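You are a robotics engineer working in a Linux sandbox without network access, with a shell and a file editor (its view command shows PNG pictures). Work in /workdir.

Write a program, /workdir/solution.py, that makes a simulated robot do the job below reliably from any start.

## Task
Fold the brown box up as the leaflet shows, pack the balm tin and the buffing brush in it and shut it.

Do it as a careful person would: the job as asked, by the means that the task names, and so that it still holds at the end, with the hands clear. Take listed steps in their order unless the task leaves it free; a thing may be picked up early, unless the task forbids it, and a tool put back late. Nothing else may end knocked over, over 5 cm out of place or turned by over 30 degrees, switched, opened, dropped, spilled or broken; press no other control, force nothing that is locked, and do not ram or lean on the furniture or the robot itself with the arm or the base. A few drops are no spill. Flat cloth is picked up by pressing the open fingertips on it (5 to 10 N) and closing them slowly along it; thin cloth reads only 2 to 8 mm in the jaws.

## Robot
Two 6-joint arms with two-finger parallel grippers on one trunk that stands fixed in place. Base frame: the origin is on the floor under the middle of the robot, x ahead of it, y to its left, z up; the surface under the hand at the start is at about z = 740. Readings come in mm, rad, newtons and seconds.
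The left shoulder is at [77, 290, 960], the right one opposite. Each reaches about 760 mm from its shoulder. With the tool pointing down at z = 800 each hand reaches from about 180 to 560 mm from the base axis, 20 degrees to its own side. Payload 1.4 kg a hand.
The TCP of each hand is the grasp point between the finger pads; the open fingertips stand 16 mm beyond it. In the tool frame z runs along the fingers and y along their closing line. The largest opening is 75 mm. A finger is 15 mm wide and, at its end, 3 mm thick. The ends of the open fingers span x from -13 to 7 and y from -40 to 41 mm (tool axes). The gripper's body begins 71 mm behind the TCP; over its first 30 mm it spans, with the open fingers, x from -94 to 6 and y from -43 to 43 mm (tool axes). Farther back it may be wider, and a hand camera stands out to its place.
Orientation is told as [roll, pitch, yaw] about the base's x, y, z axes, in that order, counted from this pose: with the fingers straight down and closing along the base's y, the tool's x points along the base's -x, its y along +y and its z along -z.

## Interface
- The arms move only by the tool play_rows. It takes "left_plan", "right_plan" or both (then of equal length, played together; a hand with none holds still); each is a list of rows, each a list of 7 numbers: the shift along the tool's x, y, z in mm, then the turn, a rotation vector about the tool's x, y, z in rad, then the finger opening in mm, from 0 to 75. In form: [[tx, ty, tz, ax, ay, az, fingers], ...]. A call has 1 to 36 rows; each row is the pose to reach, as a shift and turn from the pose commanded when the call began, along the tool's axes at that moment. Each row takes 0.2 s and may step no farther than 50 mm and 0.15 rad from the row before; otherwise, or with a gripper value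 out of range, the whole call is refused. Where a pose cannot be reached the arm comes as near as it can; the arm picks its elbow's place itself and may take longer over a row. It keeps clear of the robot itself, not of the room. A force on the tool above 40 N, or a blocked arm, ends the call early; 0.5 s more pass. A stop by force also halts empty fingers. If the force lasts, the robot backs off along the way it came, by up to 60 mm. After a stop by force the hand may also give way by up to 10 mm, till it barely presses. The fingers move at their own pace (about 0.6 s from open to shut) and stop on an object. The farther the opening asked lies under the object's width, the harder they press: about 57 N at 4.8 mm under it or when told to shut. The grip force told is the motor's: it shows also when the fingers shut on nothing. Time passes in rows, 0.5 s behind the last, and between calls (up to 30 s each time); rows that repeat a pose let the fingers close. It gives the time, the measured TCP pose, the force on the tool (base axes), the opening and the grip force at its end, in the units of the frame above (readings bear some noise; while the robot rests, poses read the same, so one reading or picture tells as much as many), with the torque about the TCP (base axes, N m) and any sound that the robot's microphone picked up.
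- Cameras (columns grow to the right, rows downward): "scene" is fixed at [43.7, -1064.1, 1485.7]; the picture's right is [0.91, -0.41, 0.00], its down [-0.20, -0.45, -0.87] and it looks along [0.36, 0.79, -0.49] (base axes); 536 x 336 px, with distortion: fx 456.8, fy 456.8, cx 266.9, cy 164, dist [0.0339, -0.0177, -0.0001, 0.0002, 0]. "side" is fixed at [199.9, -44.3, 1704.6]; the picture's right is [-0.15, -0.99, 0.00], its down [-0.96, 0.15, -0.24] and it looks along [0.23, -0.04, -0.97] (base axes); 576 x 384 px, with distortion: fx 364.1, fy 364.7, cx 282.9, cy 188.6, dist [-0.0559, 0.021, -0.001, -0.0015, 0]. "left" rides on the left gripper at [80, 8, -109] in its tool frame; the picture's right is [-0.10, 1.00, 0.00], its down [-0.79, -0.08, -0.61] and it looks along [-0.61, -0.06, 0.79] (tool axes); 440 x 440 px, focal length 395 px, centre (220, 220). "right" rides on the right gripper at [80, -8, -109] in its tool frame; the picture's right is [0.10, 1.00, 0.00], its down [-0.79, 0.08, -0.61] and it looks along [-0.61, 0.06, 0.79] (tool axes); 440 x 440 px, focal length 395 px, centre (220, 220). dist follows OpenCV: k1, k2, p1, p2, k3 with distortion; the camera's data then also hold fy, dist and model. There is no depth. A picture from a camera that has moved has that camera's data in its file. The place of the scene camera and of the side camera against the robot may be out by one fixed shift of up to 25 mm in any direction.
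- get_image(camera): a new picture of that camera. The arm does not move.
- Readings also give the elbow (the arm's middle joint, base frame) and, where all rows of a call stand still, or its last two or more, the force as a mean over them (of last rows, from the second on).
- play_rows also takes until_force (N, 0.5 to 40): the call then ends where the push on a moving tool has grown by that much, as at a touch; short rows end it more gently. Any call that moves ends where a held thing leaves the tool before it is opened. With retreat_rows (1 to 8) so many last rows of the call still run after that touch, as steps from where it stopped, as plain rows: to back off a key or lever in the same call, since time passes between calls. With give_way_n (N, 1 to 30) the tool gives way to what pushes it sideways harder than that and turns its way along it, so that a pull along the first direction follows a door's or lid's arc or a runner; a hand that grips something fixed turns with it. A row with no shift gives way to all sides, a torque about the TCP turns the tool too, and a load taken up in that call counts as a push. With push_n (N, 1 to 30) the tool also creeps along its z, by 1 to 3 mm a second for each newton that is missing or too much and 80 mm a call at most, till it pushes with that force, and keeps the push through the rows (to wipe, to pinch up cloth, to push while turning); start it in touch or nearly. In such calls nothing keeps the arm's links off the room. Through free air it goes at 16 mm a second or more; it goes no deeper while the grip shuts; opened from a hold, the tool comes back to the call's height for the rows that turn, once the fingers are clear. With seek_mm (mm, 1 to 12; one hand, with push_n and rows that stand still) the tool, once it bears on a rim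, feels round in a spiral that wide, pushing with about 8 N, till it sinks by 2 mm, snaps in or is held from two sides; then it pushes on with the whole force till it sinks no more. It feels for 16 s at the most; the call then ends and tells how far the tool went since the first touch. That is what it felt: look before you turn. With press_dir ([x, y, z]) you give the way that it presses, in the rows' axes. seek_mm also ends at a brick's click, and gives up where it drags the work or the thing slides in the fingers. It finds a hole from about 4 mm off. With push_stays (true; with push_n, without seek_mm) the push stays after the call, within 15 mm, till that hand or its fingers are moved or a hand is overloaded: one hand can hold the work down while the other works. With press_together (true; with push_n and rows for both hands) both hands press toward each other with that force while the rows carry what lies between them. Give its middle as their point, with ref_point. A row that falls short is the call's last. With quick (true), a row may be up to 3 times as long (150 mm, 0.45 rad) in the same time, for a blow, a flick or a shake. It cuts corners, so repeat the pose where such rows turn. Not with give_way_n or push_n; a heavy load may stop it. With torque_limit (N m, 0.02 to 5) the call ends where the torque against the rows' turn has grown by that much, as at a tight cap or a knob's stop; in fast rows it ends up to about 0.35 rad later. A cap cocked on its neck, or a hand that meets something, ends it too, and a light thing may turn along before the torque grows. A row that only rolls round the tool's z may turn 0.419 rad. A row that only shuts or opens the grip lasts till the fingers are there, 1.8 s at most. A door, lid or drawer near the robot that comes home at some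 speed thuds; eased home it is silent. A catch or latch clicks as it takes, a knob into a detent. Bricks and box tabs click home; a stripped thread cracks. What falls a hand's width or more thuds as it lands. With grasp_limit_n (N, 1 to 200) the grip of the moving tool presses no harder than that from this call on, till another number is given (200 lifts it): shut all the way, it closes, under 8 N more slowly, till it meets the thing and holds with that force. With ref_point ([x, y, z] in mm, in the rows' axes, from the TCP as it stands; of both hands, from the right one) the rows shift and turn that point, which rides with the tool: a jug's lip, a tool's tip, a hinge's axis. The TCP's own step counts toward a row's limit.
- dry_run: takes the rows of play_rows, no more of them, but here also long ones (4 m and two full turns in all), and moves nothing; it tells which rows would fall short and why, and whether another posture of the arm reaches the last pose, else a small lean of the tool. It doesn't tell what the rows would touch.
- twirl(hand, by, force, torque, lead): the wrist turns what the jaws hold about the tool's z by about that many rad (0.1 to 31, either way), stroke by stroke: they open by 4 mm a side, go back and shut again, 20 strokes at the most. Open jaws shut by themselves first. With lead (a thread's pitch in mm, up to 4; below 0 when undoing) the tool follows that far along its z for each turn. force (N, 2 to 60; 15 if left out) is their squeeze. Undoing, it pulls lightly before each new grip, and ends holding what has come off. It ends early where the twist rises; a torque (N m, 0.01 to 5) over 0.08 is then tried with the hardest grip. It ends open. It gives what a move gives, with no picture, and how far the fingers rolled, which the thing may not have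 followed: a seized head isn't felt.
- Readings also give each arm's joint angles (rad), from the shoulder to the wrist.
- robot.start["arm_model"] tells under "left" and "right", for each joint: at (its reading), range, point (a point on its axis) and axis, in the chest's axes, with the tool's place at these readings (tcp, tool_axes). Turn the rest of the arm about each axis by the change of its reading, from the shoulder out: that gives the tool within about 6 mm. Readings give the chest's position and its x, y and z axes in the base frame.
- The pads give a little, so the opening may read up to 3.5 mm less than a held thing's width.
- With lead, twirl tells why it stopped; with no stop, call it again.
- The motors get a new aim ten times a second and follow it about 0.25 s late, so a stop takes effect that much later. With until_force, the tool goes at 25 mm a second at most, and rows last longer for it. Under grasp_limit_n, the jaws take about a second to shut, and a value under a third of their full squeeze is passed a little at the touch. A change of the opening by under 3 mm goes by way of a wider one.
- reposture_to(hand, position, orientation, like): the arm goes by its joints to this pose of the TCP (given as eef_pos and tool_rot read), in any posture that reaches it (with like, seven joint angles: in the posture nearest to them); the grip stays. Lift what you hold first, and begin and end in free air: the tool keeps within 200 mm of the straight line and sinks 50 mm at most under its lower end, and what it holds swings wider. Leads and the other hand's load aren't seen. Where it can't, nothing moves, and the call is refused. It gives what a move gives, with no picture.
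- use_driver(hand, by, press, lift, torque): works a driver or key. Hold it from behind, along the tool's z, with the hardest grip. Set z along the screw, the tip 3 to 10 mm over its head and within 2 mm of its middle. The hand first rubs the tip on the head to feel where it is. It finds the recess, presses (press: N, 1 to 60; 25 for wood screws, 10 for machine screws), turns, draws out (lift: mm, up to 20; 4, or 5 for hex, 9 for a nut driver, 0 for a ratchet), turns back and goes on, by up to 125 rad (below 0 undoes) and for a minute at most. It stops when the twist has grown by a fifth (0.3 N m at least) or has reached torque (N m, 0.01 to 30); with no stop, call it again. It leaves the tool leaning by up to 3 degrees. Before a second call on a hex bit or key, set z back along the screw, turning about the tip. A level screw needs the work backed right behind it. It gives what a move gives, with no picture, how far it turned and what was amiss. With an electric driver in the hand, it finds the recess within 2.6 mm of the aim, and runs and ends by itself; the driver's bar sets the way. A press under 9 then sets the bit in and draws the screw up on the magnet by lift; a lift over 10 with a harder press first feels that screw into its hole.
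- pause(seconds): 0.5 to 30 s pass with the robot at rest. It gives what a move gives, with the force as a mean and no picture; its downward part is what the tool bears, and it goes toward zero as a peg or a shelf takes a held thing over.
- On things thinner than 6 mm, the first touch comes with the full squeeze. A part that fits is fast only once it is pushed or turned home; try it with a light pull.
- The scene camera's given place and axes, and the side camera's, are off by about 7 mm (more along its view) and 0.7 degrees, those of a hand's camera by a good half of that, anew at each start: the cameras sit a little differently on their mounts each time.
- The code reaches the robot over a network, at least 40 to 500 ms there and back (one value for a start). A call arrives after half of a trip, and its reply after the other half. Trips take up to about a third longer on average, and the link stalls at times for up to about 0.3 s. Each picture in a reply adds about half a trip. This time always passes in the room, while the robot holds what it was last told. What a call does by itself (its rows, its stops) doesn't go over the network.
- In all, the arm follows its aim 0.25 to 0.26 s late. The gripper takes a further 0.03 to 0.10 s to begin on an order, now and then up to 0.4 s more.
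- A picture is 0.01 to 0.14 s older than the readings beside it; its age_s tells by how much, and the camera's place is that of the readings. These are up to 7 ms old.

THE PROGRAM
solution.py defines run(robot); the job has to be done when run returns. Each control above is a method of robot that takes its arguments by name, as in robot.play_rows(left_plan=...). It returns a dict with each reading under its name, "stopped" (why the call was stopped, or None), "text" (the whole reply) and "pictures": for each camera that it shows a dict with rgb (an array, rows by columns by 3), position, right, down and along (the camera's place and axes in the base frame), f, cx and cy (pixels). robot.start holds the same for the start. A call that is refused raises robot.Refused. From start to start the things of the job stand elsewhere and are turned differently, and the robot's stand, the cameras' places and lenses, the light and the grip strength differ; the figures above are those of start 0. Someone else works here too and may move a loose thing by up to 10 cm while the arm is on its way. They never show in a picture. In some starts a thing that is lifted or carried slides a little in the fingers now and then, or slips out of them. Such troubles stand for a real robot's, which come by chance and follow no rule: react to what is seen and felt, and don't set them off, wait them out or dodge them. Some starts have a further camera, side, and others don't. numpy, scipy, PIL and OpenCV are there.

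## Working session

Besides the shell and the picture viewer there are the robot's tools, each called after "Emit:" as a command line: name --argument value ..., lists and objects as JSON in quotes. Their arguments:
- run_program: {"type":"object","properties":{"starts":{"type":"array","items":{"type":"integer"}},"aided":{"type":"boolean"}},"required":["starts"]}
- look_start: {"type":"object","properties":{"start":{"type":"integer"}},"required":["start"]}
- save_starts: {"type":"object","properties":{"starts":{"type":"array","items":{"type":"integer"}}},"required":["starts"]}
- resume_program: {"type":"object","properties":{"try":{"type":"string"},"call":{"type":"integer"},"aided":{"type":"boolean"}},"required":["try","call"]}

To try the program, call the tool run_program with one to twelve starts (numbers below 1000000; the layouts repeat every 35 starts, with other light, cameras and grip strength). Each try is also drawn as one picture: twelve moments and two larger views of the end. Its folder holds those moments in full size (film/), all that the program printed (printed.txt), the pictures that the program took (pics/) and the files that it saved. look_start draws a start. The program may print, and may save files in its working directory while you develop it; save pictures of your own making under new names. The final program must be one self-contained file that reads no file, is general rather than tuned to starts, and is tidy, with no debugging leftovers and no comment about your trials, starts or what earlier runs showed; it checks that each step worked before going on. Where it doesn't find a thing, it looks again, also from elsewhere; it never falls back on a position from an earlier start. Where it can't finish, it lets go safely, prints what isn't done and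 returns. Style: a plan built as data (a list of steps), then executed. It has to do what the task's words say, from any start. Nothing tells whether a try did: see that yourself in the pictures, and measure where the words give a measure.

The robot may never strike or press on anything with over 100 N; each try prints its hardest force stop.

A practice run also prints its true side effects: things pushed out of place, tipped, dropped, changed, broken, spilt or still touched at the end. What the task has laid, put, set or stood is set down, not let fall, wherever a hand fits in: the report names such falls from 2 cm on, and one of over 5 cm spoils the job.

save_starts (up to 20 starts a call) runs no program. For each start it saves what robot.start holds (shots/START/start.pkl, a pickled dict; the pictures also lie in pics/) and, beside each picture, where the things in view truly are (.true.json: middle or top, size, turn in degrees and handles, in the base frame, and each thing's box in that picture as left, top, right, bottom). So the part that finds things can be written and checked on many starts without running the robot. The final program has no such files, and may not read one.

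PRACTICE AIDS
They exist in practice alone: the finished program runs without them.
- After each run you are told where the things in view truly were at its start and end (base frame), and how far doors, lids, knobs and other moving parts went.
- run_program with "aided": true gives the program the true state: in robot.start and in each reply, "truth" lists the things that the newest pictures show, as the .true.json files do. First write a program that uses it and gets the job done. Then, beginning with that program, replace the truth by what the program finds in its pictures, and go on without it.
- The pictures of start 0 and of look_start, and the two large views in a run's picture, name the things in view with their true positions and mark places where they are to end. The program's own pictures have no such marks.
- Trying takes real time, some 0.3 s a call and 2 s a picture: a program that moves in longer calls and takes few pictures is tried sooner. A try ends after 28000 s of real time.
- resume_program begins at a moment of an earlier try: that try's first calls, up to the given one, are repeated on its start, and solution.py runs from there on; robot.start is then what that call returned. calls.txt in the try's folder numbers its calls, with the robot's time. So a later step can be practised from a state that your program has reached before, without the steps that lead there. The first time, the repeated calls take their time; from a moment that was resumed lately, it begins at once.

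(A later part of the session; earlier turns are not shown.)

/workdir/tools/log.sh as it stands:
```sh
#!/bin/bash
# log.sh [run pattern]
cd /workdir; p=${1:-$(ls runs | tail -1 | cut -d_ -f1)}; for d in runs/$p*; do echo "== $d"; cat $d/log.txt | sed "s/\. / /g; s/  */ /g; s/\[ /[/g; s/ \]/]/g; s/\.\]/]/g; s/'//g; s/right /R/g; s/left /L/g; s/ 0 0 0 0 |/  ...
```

Emit:
run_program --starts '[0,3,5]' --aided true

```text
start 0: the program ran to its end; ended at 412 s after 177 calls; force stops 0; side effects: kit box is still touched; picture: runs/074_start0/film.png
truly, at the start (base frame, mm): brown box middle [440.0, -101.0, 741.0], turned -148.0 degrees; balm tin middle [366.0, 123.0, 752.0], turned 37.0 degrees; brown box inside top [441.0, -103.0, 743.0], turned -148.0 degrees; buffing brush middle [637.0, 54.0, 754.0], turned 19.0 degrees; brown box right side middle [344.0, -161.0, 741.0], turned to 0.0 degrees (shut 90.0, open 0.0); brown box right front ear middle [294.0, -81.0, 741.0], turned to -0.0 degrees (shut 90.0, open 0.0); brown box inner wall middle [364.0, 19.0, 741.0], turned to 0.0 degrees (shut 90.0, open 0.0); brown box wall top middle [377.0, -1.0, 741.0], turned to -0.0 degrees (shut 90.0, open 0.0); brown box right back ear middle [394.0, -240.0, 741.0], turned to 0.0 degrees (shut 90.0, open 0.0); brown box front wall middle [391.0, -22.0, 741.0], turned to -0.0 degrees (shut 90.0, open 0.0); brown box left front ear middle [485.0, 39.0, 741.0], turned to -0.0 degrees (shut 90.0, open 0.0); brown box back wall middle [490.0, -180.0, 741.0], turned to -0.0 degrees (shut 90.0, open 0.0); brown box right lid wing middle [450.0, -312.0, 741.0], turned to 0.0 degrees (shut 90.0, open 0.0); brown box lid middle [536.0, -255.0, 741.0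], turned to 0.0 degrees (shut 90.0, open 0.0); brown box left side middle [536.0, -41.0, 741.0], turned to 0.0 degrees (shut 90.0, open 0.0); brown box left back ear middle [585.0, -120.0, 741.0], turned to 0.0 degrees (shut 90.0, open 0.0)
truly, at the end (base frame, mm): brown box middle [398.0, -290.0, 741.0], turned -101.0 degrees; balm tin middle [366.0, 123.0, 752.0], turned 37.0 degrees; brown box inside top [400.0, -290.0, 743.0], turned -101.0 degrees; buffing brush middle [637.0, 54.0, 754.0], turned 19.0 degrees; brown box back wall middle [490.0, -308.0, 742.0], turned to 0.1 degrees (shut 90.0, open 0.0); brown box right front ear middle [317.0, -345.0, 768.0], turned to 87.0 degrees (shut 90.0, open 0.0); brown box left side middle [416.0, -196.0, 763.0], turned to 79.1 degrees (shut 90.0, open 0.0); brown box right side middle [380.0, -384.0, 763.0], turned to 78.2 degrees (shut 90.0, open 0.0); brown box left back ear middle [508.0, -212.0, 762.0], turned to -5.3 degrees (shut 90.0, open 0.0); brown box front wall middle [307.0, -272.0, 742.0], turned to 0.1 degrees (shut 90.0, open 0.0); brown box right back ear middle [469.0, -407.0, 761.0], turned to -13.7 degrees (shut 90.0, open 0.0); brown box wall top middle [282.0, -268.0, 742.0], turned to -0.0 degrees (shut 90.0, open 0.0); brown box inner wall middle [258.0, -263.0, 742.0], turned to -0.0 degrees (shut 90.0, open 0.0); brown box lid middle [576.0, -324.0, 742.0], turned to -0.1 degrees (shut 90.0, open 0.0); brown box left front ear middle [323.0, -176.0, 762.0], turned to -4.9 degrees (shut 90.0, open 0.0); brown box left lid wing middle [598.0, -224.0, 742.0], turned to 0.3 degrees (shut 90.0, open 0.0)
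truly, parts that move: brown box right side turns from 90 (shut) to 0 (open) degrees: 0 at the start, 0 to 148.6 on the way, 78.2 at the end; brown box right front ear turns from 90 (shut) to 0 (open) degrees: -0 at the start, -29.2 to 146.5 on the way, 87 at the end; brown box inner wall turns from 90 (shut) to 0 (open) degrees: 0 at the start, 0 to 0 on the way, -0 at the end; brown box wall top turns from 90 (shut) to 0 (open) degrees: -0 at the start, -0 to -0 on the way, -0 at the end; brown box right back ear turns from 90 (shut) to 0 (open) degrees: 0 at the start, -29.9 to 0.1 on the way, -13.7 at the end; brown box front wall turns from 90 (shut) to 0 (open) degrees: -0 at the start, -0.4 to 0.7 on the way, 0.1 at the end; brown box left front ear turns from 90 (shut) to 0 (open) degrees: -0 at the start, -17.3 to 0.2 on the way, -4.9 at the end; brown box back wall turns from 90 (shut) to 0 (open) degrees: -0 at the start, -1 to 0.2 on the way, 0.1 at the end
ERR

start 3: the program ran to its end; ended at 948 s after 337 calls; force stops 2, the hardest at 44 N; side effects: none; picture: runs/074_start3/film.png
truly, at the start (base frame, mm): brown box middle [431.0, -93.0, 741.0], turned 144.0 degrees; balm tin middle [441.0, 124.0, 752.0], turned -102.0 degrees; brown box inside top [430.0, -94.0, 743.0], turned 144.0 degrees; buffing brush middle [564.0, 168.0, 754.0], turned -71.0 degrees; brown box right back ear middle [285.0, -100.0, 741.0], turned to 0.0 degrees (shut 90.0, open 0.0); brown box back wall middle [375.0, -168.0, 741.0], turned to -0.0 degrees (shut 90.0, open 0.0); brown box right side middle [339.0, -26.0, 741.0], turned to 0.0 degrees (shut 90.0, open 0.0); brown box right lid wing middle [238.0, -180.0, 741.0], turned to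 0.0 degrees (shut 90.0, open 0.0); brown box lid middle [323.0, -239.0, 741.0], turned to -0.0 degrees (shut 90.0, open 0.0); brown box left back ear middle [467.0, -234.0, 741.0], turned to 0.0 degrees (shut 90.0, open 0.0); brown box right front ear middle [396.0, 51.0, 741.0], turned to -0.0 degrees (shut 90.0, open 0.0); brown box lid flap middle [274.0, -306.0, 741.0], turned to 0.0 degrees (shut 90.0, open 0.0); brown box front wall middle [486.0, -18.0, 741.0], turned to -0.0 degrees (shut 90.0, open 0.0); brown box left lid wing middle [405.0, -302.0, 741.0], turned to 0.0 degrees (shut 90.0, open 0.0); brown box left side middle [522.0, -160.0, 741.0], turned to 0.0 degrees (shut 90.0, open 0.0); brown box wall top middle [501.0, 3.0, 741.0], turned to -0.0 degrees (shut 90.0, open 0.0)
truly, at the end (base frame, mm): brown box middle [359.0, -97.0, 741.0], turned -173.0 degrees; balm tin middle [443.0, 147.0, 752.0], turned -105.0 degrees; brown box inside top [359.0, -99.0, 743.0], turned -173.0 degrees; buffing brush middle [564.0, 168.0, 754.0], turned -71.0 degrees; brown box right side middle [267.0, -109.0, 763.0], turned to 88.7 degrees (shut 90.0, open 0.0); brown box inner wall middle [348.0, -11.0, 801.0], turned to 1.5 degrees (shut 90.0, open 0.0); brown box right front ear middle [286.0, -36.0, 764.0], turned to 86.9 degrees (shut 90.0, open 0.0); brown box right back ear middle [300.0, -172.0, 763.0], turned to 93.7 degrees (shut 90.0, open 0.0); brown box wall top middle [347.0, -2.0, 779.0], turned to 60.3 degrees (shut 90.0, open 0.0); brown box front wall middle [348.0, -13.0, 759.0], turned to 52.1 degrees (shut 90.0, open 0.0); brown box left front ear middle [415.0, -20.0, 764.0], turned to 85.8 degrees (shut 90.0, open 0.0); brown box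 back wall middle [370.0, -190.0, 742.0], turned to 0.2 degrees (shut 90.0, open 0.0); brown box left back ear middle [434.0, -157.0, 764.0], turned to 90.2 degrees (shut 90.0, open 0.0); brown box left side middle [450.0, -86.0, 763.0], turned to 88.2 degrees (shut 90.0, open 0.0); brown box right lid wing middle [279.0, -293.0, 742.0], turned to 0.2 degrees (shut 90.0, open 0.0); brown box lid middle [381.0, -277.0, 742.0], turned to -0.2 degrees (shut 90.0, open 0.0)
truly, parts that move: brown box right back ear turns from 90 (shut) to 0 (open) degrees: 0 at the start, -31.3 to 158.8 on the way, 93.7 at the end; brown box back wall turns from 90 (shut) to 0 (open) degrees: -0 at the start, -1.2 to 0.9 on the way, 0.2 at the end; brown box right side turns from 90 (shut) to 0 (open) degrees: 0 at the start, 0 to 149 on the way, 88.7 at the end; brown box right lid wing turns from 90 (shut) to 0 (open) degrees: 0 at the start, 0 to 0.2 on the way, 0.2 at the end; brown box lid turns from 90 (shut) to 0 (open) degrees: -0 at the start, -0.4 to 0.8 on the way, -0.2 at the end; brown box left back ear turns from 90 (shut) to 0 (open) degrees: 0 at the start, -30.7 to 153.1 on the way, 90.2 at the end; brown box right front ear turns from 90 (shut) to 0 (open) degrees: -0 at the start, -30.7 to 146.3 on the way, 86.9 at the end; brown box lid flap turns from 90 (shut) to 0 (open) degrees: 0 at the start, 0 to 0.3 on the way, 0.2 at the end
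ERR

start 5: the program ran to its end; ended at 811 s after 355 calls; force stops 7, the hardest at 54 N; side effects: kit balm on the floor; picture: runs/074_start5/film.png
truly, at the start (base frame, mm): brown box middle [420.0, -127.0, 741.0], turned -150.0 degrees; balm tin middle [437.0, 128.0, 752.0], turned 175.0 degrees; brown box inside top [421.0, -129.0, 743.0], turned -150.0 degrees; buffing brush middle [557.0, 97.0, 754.0], turned -133.0 degrees; brown box right front ear middle [275.0, -102.0, 741.0], turned to -0.0 degrees (shut 90.0, open 0.0); brown box right side middle [323.0, -185.0, 741.0], turned to 0.0 degrees (shut 90.0, open 0.0); brown box front wall middle [373.0, -47.0, 741.0], turned to -0.0 degrees (shut 90.0, open 0.0); brown box wall top middle [360.0, -25.0, 741.0], turned to -0.0 degrees (shut 90.0, open 0.0); brown box inner wall middle [348.0, -4.0, 741.0], turned to 0.0 degrees (shut 90.0, open 0.0); brown box right back ear middle [370.0, -264.0, 741.0], turned to 0.0 degrees (shut 90.0, open 0.0); brown box back wall middle [468.0, -208.0, 741.0], turned to -0.0 degrees (shut 90.0, open 0.0); brown box left front ear middle [469.0, 12.0, 741.0], turned to -0.0 degrees (shut 90.0, open 0.0); brown box left side middle [518.0, -70.0, 741.0], turned to 0.0 degrees (shut 90.0, open 0.0); brown box right lid wing middle [425.0, -338.0, 741.0], turned to 0.0 degrees (shut 90.0, open 0.0); brown box left back ear middle [565.0, -150.0, 741.0], turned to 0.0 degrees (shut 90.0, open 0.0); brown box lid middle [512.0, -283.0, 741.0], turned to 0.0 degrees (shut 90.0, open 0.0)
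truly, at the end (base frame, mm): brown box middle [383.0, -24.0, 741.0], turned 1.0 degrees; balm tin middle [449.0, 128.0, 12.0], turned -169.0 degrees; brown box inside top [383.0, -22.0, 743.0], turned 1.0 degrees; buffing brush middle [557.0, 97.0, 754.0], turned -133.0 degrees; brown box left side middle [291.0, -26.0, 763.0], turned to 87.3 degrees (shut 90.0, open 0.0); brown box left front ear middle [320.0, -95.0, 764.0], turned to 87.0 degrees (shut 90.0, open 0.0); brown box left back ear middle [314.0, 41.0, 764.0], turned to 93.8 degrees (shut 90.0, open 0.0); brown box inner wall middle [385.0, -112.0, 797.0], turned to 18.9 degrees (shut 90.0, open 0.0); brown box wall top middle [386.0, -125.0, 776.0], turned to 58.6 degrees (shut 90.0, open 0.0); brown box front wall middle [385.0, -110.0, 757.0], turned to 45.5 degrees (shut 90.0, open 0.0); brown box back wall middle [381.0, 70.0, 742.0], turned to 0.0 degrees (shut 90.0, open 0.0); brown box right front ear middle [450.0, -92.0, 764.0], turned to 87.0 degrees (shut 90.0, open 0.0); brown box left lid wing middle [276.0, 158.0, 742.0], turned to 0.4 degrees (shut 90.0, open 0.0); brown box right back ear middle [450.0, 47.0, 764.0], turned to 88.9 degrees (shut 90.0, open 0.0); brown box right side middle [476.0, -21.0, 763.0], turned to 87.2 degrees (shut 90.0, open 0.0); brown box lid middle [379.0, 158.0, 742.0], turned to -0.0 degrees (shut 90.0, open 0.0)
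truly, parts that move: brown box right front ear turns from 90 (shut) to 0 (open) degrees: -0 at the start, -25.5 to 146.7 on the way, 87 at the end; brown box right side turns from 90 (shut) to 0 (open) degrees: 0 at the start, 0 to 147 on the way, 87.2 at the end; brown box front wall turns from 90 (shut) to 0 (open) degrees: -0 at the start, -0.2 to 79.8 on the way, 45.5 at the end; brown box wall top turns from 90 (shut) to 0 (open) degrees: -0 at the start, -0 to 102.2 on the way, 58.6 at the end; brown box inner wall turns from 90 (shut) to 0 (open) degrees: 0 at the start, -0.7 to 38.9 on the way, 18.9 at the end; brown box right back ear turns from 90 (shut) to 0 (open) degrees: 0 at the start, -26 to 151.3 on the way, 88.9 at the end; brown box back wall turns from 90 (shut) to 0 (open) degrees: -0 at the start, -2 to 0.6 on the way, 0 at the end; brown box left front ear turns from 90 (shut) to 0 (open) degrees: -0 at the start, -26.1 to 146.8 on the way, 87 at the end
ERR
```

```bash
cd /workdir; tools/log.sh | cut -c1-260; cat /tmp/simA.txt /tmp/simB.txt
```

```text
== runs/074_start0
survey off [-0.74 3.26 0.5] calls 55;lift Rside L 1.0/0.8; #1 c69 [448 -92] -149 15 0 | | 
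lift Lside L 0.8/0.6; #3 c83 [444 -94] -148 14 18 | | ! rs-5
lift Rside L 1.0/0.8; #5 c97 [445 -92] -148 25 18 | 0 0 0 1 | 
fold Rside L 1.0/0.5; #7 c111 [429 -120] -151 88 18 | -14 0 -14 0 | ! rfe+14 rbe+14 FIXED
slide RRside to [379 -295] -81 goal [379 -295] -81 cost 777 of 1405; #9 c124 [381 -293] -82 87 18 | -14 0 -14 0 | 1 0 0 | ! rfe+14 rbe+14 FIXED
fold Lside R 1.0/0.9; glance #10 d[3 1]-1; #11 c138 [377 -281] -82 87 85 | -13 -5 -14 -5 | ! rfe+13 lfe+5 rbe+14 lbe+5 FIXED
fold Rfront ear R 0.5/0.2; #13 c160 [397 -287] -101 78 79 | 68 -5 -14 -5 | ! rfe+20 lfe+5 rbe+14 lbe+5 FIXED
fold Rfront ear R 0.4/0.3;ValueError("x must be finite, check for nan or inf values") [(run, 2412), (main, 2419), (complete, 1988), (look, 2390), (record, 2387), (<lambda>, 2390), (look, 1826), (park, 1617), (go, 1590), (free_path, 1569), (clearances, 1560), (
== runs/074_start3
survey off [-0.3 -0.12 -0.21] calls 55;lift Rside R 1.0/1.0; #1 c69 [424 -88] 144 14 0 | | 
lift Lside R 1.0/0.9; #3 c83 [418 -86] 145 15 14 | 0 0 0 1 | 0 0 0 | 0 1 | 0 0 0 
fold Rside R 0.9/0.4;W fold the Rside: the fingers missed the Rside.; #5 c94 [426 -100] 142 12 14 | 0 0 0 1 | 0 0 0 | 0 1 | 0 0 0 
lift Rside R 1.0/1.0; #7 c108 [433 -109] 141 19 14 | 0 0 0 1 | 0 0 0 | 0 1 | 0 0 0 
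lift Lside R 1.0/0.9; #9 c122 [420 -104] 143 19 20 | | 0 0 0 | 0 1 | 0 1 0 
fold Rside R 1.0/0.5; #11 c136 [406 -74] 146 88 21 | -14 1 -15 0 | 1 0 0 | ! rfe+14 rbe+15 tin [10 -9] FIXED
fold Lside R 0.7/0.2; #13 c150 [438 -78] 147 88 88 | -14 -14 -15 -14 | 1 0 0 | ! rfe+14 lfe+15 rbe+15 lbe+15 tin [-13 -12] FIXED
fold Rfront ear L 1.0/1.0; #15 c171 [438 -79] 147 88 88 | 87 0 -14 -14 | 1 0 0 | ! rbe+14 lbe+14 FIXED
fold Rback ear L 1.0/0.8; #17 c192 [438 -79] 147 88 88 | 87 -14 95 -14 | 1 0 0 | 0 0 | 0 0 1 ! lfe+14 lbe+14 FIXED
slide LRside to [338 -79] -173 goal [338 -79] -173 cost 657 of 2222; #19 c205 [345 -80] -175 86 88 | 87 -14 95 -14 | 1 0 0 | 0 0 | 0 0 1 ! lfe+14 lbe+14 FIXED
fold Lfront ear L 1.0/1.0; #21 c225 [345 -80] -175 86 88 | 87 86 95 -14 | 1 0 0 | 0 0 | 0 0 1 ! lbe+14 FIXED
fold Lback ear R 1.0/0.9; #23 c246 [347 -79] -175 86 88 | 87 86 95 91 | 1 0 0 | 0 0 | 0 0 1 
lift inner wall R 1.0/1.0; #25 c260 [344 -74] -174 86 88 | 87 86 95 91 | 0 11 0 | 0 0 | 0 0 1 
lift inner wall R 1.0/1.0; #27 c274 [346 -84] -174 86 89 | 87 85 95 91 | 1 11 0 | 0 0 | 0 0 1 
lift inner wall R 1.0/1.0; #29 c288 [350 -105] -174 86 89 | 87 85 95 91 | 1 11 3 | 0 0 | 0 0 1 ! wt-6
roll front wall over L 0.8/0.4;W roll the front wall over: the Larm stopped (stopped in row 24 (Lhand): the force on the tool passed its limit at 44 N (the readings are from after the stop); the commanded pose is now the measured one).; #31 c307 [355 -102] -17
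roll front wall over L 1.0/0.8;W roll the front wall over: the Larm stopped (stopped in row 9 (Lhand): the force on the tool passed its limit at 41 N (the readings are from after the stop); the commanded pose is now the measured one).; #33 c325 [359 -97] -173 
roll front wall over L 1.0/0.9;W roll the front wall over: there is no free way for the Lhand.; #34 c329 [359 -98] -173 86 89 | 87 85 95 91 | 51 60 3 | 0 0 | 0 1 2 
roll front wall over L 1.0/0.9;W roll the front wall over: there is no free way for the Lhand.; #35 c333 [359 -98] -173 86 89 | 87 85 95 90 | 51 61 3 | 0 0 | 0 1 2 
roll front wall over L 1.0/0.9;W roll the front wall over: there is no free way for the Lhand.; #36 c337 [359 -98] -173 86 89 | 87 85 95 90 | 51 61 2 | 0 0 | 0 1 2 
Trouble(it did not manage to roll the front wall over) [(run, 2412), (main, 2419), (complete, 1976)] [];end t 946.0 cpu 83;
== runs/074_start5
survey off [-1.5 -2.2 0.39] calls 55;lift Rside R 1.0/1.0; #1 c69 [413 -132] -149 17 0 | | 
lift Lside R 1.0/1.0; #3 c83 [405 -141] -148 17 15 | | 
slide RRside to [330 -241] -88 goal [330 -241] -88 cost 830 of 1413; #5 c96 [337 -198] -94 24 18 | | ! rs+66 FIXED
fold Rside R 0.9/0.7; glance #6 d[-3 -3]-1; #7 c110 [338 -202] -95 87 16 | | ! rfe+11 rbe+11
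fold Lside R 0.9/0.5;W fold the Lside: the Rarm stopped (stopped in row 10 (Rhand): the force on the tool passed its limit at 54 N (the readings are from after the stop); the commanded pose is now the measured one).; #9 c122 [334 -233] -93 88 39 | 0 0 0 1 | ! 
fold Lside R 1.0/0.7; glance #10 d[2 -1]-1;W fold the Lside: the Rarm stopped (stopped in row 12 (Rhand): the force on the tool passed its limit at 43 N (the readings are from after the stop); the commanded pose is now the measured one).; #11 c134 [328 -259] -
fold Lside R 1.0/1.0; glance #12 d[-4 -3]-1; #13 c148 [333 -252] -90 87 87 | | 0 0 0 | 0 0 | 0 1 0 ! rfe+11 lfe+11 rbe+11 lbe+12
slide RLside to [383 -252] 0 goal [383 -252] 0 cost 808 of 1528; #15 c160 [384 -254] 0 87 87 | | 1 0 0 | 0 0 | 0 1 0 ! rfe+11 lfe+11 rbe+11 lbe+11
fold Rfront ear R 1.0/1.0; #17 c180 [385 -253] 0 87 87 | 87 0 0 0 | 1 0 0 | 0 0 | 0 1 1 ! lfe+11 rbe+11 lbe+11
fold Lfront ear R 1.0/1.0; #19 c200 [384 -250] 0 87 87 | 87 88 | 0 0 | 0 1 1 ! rbe+11 lbe+11
fold Lback ear R 1.0/0.9; #21 c220 [391 -255] 1 86 88 | 87 88 0 98 | 0 0 0 | 0 0 | 0 0 1 !d[-1 -3]-0 rbe+11
fold Rback ear R 1.0/0.9; #23 c240 [390 -253] 1 87 88 | 87 88 96 98 | 1 0 0 | 0 0 | 0 0 1 !d[-1 -3]-0 rbe+6
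lift inner wall R 1.0/1.0; #25 c254 [391 -244] 1 87 88 | 87 88 96 98 | 0 11 3 | 0 0 | 0 0 1 !d[-2 -1]-1 rbe+6
lift inner wall R 1.0/1.0; #27 c268 [391 -233] 1 88 88 | 87 88 96 98 | 1 11 8 | 0 0 | 0 0 1 ! rbe+7 wt-8 iw+8
roll front wall over R 1.0/0.8; glance #28 d[-3 0]-1;W roll the front wall over: the Rarm stopped (stopped in row 15 (Rhand): the force on the tool passed its limit at 42 N (the readings are from after the stop); the commanded pose is now the measured one).; #
roll front wall over R 1.0/0.9; glance #30 d[-3 0]-1;W roll the front wall over: the Rarm stopped (stopped in row 12 (Rhand): the force on the tool passed its limit at 45 N (the readings are from after the stop); the commanded pose is now the measured one).; #
roll front wall over R 1.0/0.9; glance #32 d[-3 0]-1;W roll the front wall over: the Rarm stopped (stopped in row 31 (Rhand): the force on the tool passed its limit at 44 N (the readings are from after the stop); the commanded pose is now the measured one).; #
roll front wall over R 1.0/0.9; glance #34 d[-3 -1]-0;W roll the front wall over: the Rarm stopped (stopped in row 31 (Rhand): the force on the tool passed its limit at 45 N (the readings are from after the stop); the commanded pose is now the measured one).; 
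roll front wall over R 1.0/0.9;W roll the front wall over: the Rarm stopped (stopped in row 32 (Rhand): the force on the tool passed its limit at 44 N (the readings are from after the stop); the commanded pose is now the measured one).; #37 c355 [382 -24] 1 87
Trouble(it did not manage to roll the front wall over) [(run, 2412), (main, 2419), (complete, 1976)] [];end t 811.2 cpu 93;
0 ok slides 6 asides 0 [ 427. -184.] -8 9 calls 302 cpu 42
2 ok slides 7 asides 0 [448.   4.] 168 90 calls 294 cpu 51
4 ok slides 9 asides 0 [483. -33.] 165 90 calls 309 cpu 60
6 While about to roll the front wall over: there is no place on the table from which to roll the front wall over. slides 2 asides 0 [ 404. -415.] -13  calls 118 cpu 27
8 ok slides 5 asides 0 [480. -40.] 165 90 calls 288 cpu 51
10 While about to roll the front wall over: there is no place on the table from which to roll the front wall over. slides 2 asides 0 [ 432. -381.] -6 9 calls 114 cpu 28
12 ok slides 4 asides 0 [390.  89.] 175 90 calls 281 cpu 45
14 ok slides 8 asides 0 [460.  11.] 167 90 calls 307 cpu 53
16 ok slides 6 asides 0 [451.  34.] 171 90 calls 287 cpu 47
18 While about to fold the right front ear: there is no free way for the left hand. slides 3 asides 0 [ 384. -339.] -168 calls 67 cpu 23
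20 ok slides 7 asides 0 [ 453. -187.] 0 90 calls 295 cpu 43
22 While about to fold the right side: there is no place on the table from which to fold the right side. slides 0 asides 0 [ 346. -163.] -157 calls 20 cpu 4
24 ok slides 6 asides 0 [486. -15.] 168 90 calls 289 cpu 43
26 ok slides 8 asides 0 [431. 189.] 40 90  calls 299 cpu 49
28 ok slides 6 asides 0 [493.  16.] 171 90 calls 289 cpu 48
30 While about to fold the right side: there is no place on the table from which to fold the right side. slides 0 asides 0 [ 374. -250.] 10 2 calls 20 cpu 4
32 While about to fold the right side: there is no place on the table from which to fold the right side. slides 1 asides 0 [ 376. -186.] -171 calls 30 cpu 5
34 ok slides 6 asides 0 [ 423. -177.] -7 9 calls 290 cpu 48
1 While about to fold the right side: there is no place on the table from which to fold the right side. slides 1 asides 0 [ 362. -349.] -12  calls 28 cpu 4
3 ok slides 5 asides 0 [431. -19.] 164 90 calls 290 cpu 38
5 ok slides 6 asides 0 [433. -62.] 160 90 calls 302 cpu 53
7 ok slides 6 asides 0 [473. -45.] 164 90 calls 287 cpu 49
9 While about to lift the right side off the table: there is no place on the table from which to lift the right side off the table. slides 0 asides 0 [475. -56.] 161 0  calls 11 cpu 3
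11 ok slides 6 asides 0 [468.  88.] 176 90 calls 287 cpu 51
13 ok slides 6 asides 0 [443.  34.] 171 90 calls 289 cpu 52
15 ok slides 6 asides 0 [467.  84.] 176 90 calls 286 cpu 39
17 ok slides 6 asides 0 [461.  79.] 176 90 calls 290 cpu 49
19 ok slides 8 asides 0 [372.  23.] 165 90 calls 305 cpu 60
21 ok slides 6 asides 0 [ 440. -168.] -6 9 calls 290 cpu 46
23 While about to lift the right side off the table: there is no place on the table from which to lift the right side off the table. slides 0 asides 0 [363. -75.] -177 0 calls 11 cpu 2
25 ok slides 6 asides 0 [451.  52.] 173 90 calls 295 cpu 45
27 ok slides 5 asides 0 [ 349. -268.] -30  calls 283 cpu 43
29 ok slides 7 asides 0 [ 437. -171.] -7 9 calls 297 cpu 45
31 ok slides 6 asides 0 [471. -38.] 163 90 calls 289 cpu 49
33 ok slides 7 asides 0 [458. -44.] 159 90 calls 296 cpu 52
```

```bash
cd /workdir && ls && wc -l src/* dev/*.py tools/* && cat tools/mk.sh tools/log.sh tools/ed.py
```

```text
dev
old
pics
runs
shots
solution.py
src
start0
tools
v
    94 src/a_math.py
   155 src/b_kin.py
   168 src/c_box.py
   207 src/d_arm.py
   199 src/e_moves.py
    57 src/f_room.py
   183 src/g_plan.py
   442 src/h_vision.py
   128 src/i1_work.py
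   225 src/i2_look.py
   132 src/i3_job.py
   338 src/j_steps.py
     7 dev/all.py
     2 dev/cal0.py
    22 dev/cam.py
    14 dev/e1.py
    22 dev/e10.py
    27 dev/e11.py
    50 dev/e12.py
    44 dev/e13.py
    23 dev/e14.py
    26 dev/e15.py
    24 dev/e16.py
    10 dev/e17.py
    13 dev/e18.py
    22 dev/e19.py
    27 dev/e2.py
    17 dev/e20.py
     6 dev/e21.py
    17 dev/e22.py
    14 dev/e23.py
     4 dev/e24.py
    12 dev/e25.py
     8 dev/e26.py
     8 dev/e27.py
     8 dev/e28.py
     9 dev/e29.py
    21 dev/e3.py
    14 dev/e30.py
    16 dev/e31.py
    16 dev/e32.py
    16 dev/e33.py
    18 dev/e34.py
    11 dev/e35.py
    18 dev/e36.py
    10 dev/e37.py
     7 dev/e38.py
     5 dev/e39.py
    14 dev/e4.py
    16 dev/e40.py
    17 dev/e41.py
     7 dev/e42.py
    16 dev/e43.py
    17 dev/e44.py
    10 dev/e45.py
    14 dev/e46.py
     5 dev/e47.py
    11 dev/e48.py
    33 dev/e49.py
    25 dev/e5.py
     7 dev/e50.py
     7 dev/e51.py
    17 dev/e52.py
    14 dev/e6.py
    16 dev/e7.py
    28 dev/e8.py
    21 dev/e9.py
    72 dev/exp.py
   127 dev/exp2.py
    52 dev/exp3.py
     3 dev/f1.py
     9 dev/feas.py
    47 dev/fit0.py
    51 dev/kin.py
    48 dev/lib0.py
     9 dev/model.py
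     6 dev/off.py
    15 dev/replay.py
     6 dev/s1.py
    13 dev/s2.py
    57 dev/sim.py
    12 dev/tip.py
     5 dev/v0.py
    31 dev/v1.py
    12 dev/v2.py
    13 dev/v3.py
     8 dev/why.py
    88 dev/x.py
     4 tools/ed.py
     3 tools/log.sh
     2 tools/mk.sh
    14 tools/mont.py
  3918 total
#!/bin/bash
cd /workdir; cat src/*.py dev/x.py dev/$1.py > solution.py; python3 -c "import ast;ast.parse(open('solution.py').read())"
#!/bin/bash
# log.sh [run pattern]
cd /workdir; p=${1:-$(ls runs | tail -1 | cut -d_ -f1)}; for d in runs/$p*; do echo "== $d"; cat $d/log.txt | sed "s/\. / /g; s/  */ /g; s/\[ /[/g; s/ \]/]/g; s/\.\]/]/g; s/'//g; s/right /R/g; s/left /L/g; s/ 0 0 0 0 |/ |/; s/ 0 0 0 | 0 0 | 0 0 0//; s/ 0 0 | 0 0 0//; s/While about to/W/" | awk '/^ #/{printf "%s\n",$0;next}{printf "%s;",$0}'; echo; done
def sub(f,a,b,cnt=1):
    f='/workdir/'+f; s=open(f).read(); assert a in s,(f,a); open(f,'w').write(s.replace(a,b,cnt))
def between(f,a,b,new):
    f='/workdir/'+f; s=open(f).read(); i=s.index(a); j=s.index(b,i+1) if b else len(s); open(f,'w').write(s[:i]+new+s[j:])
```

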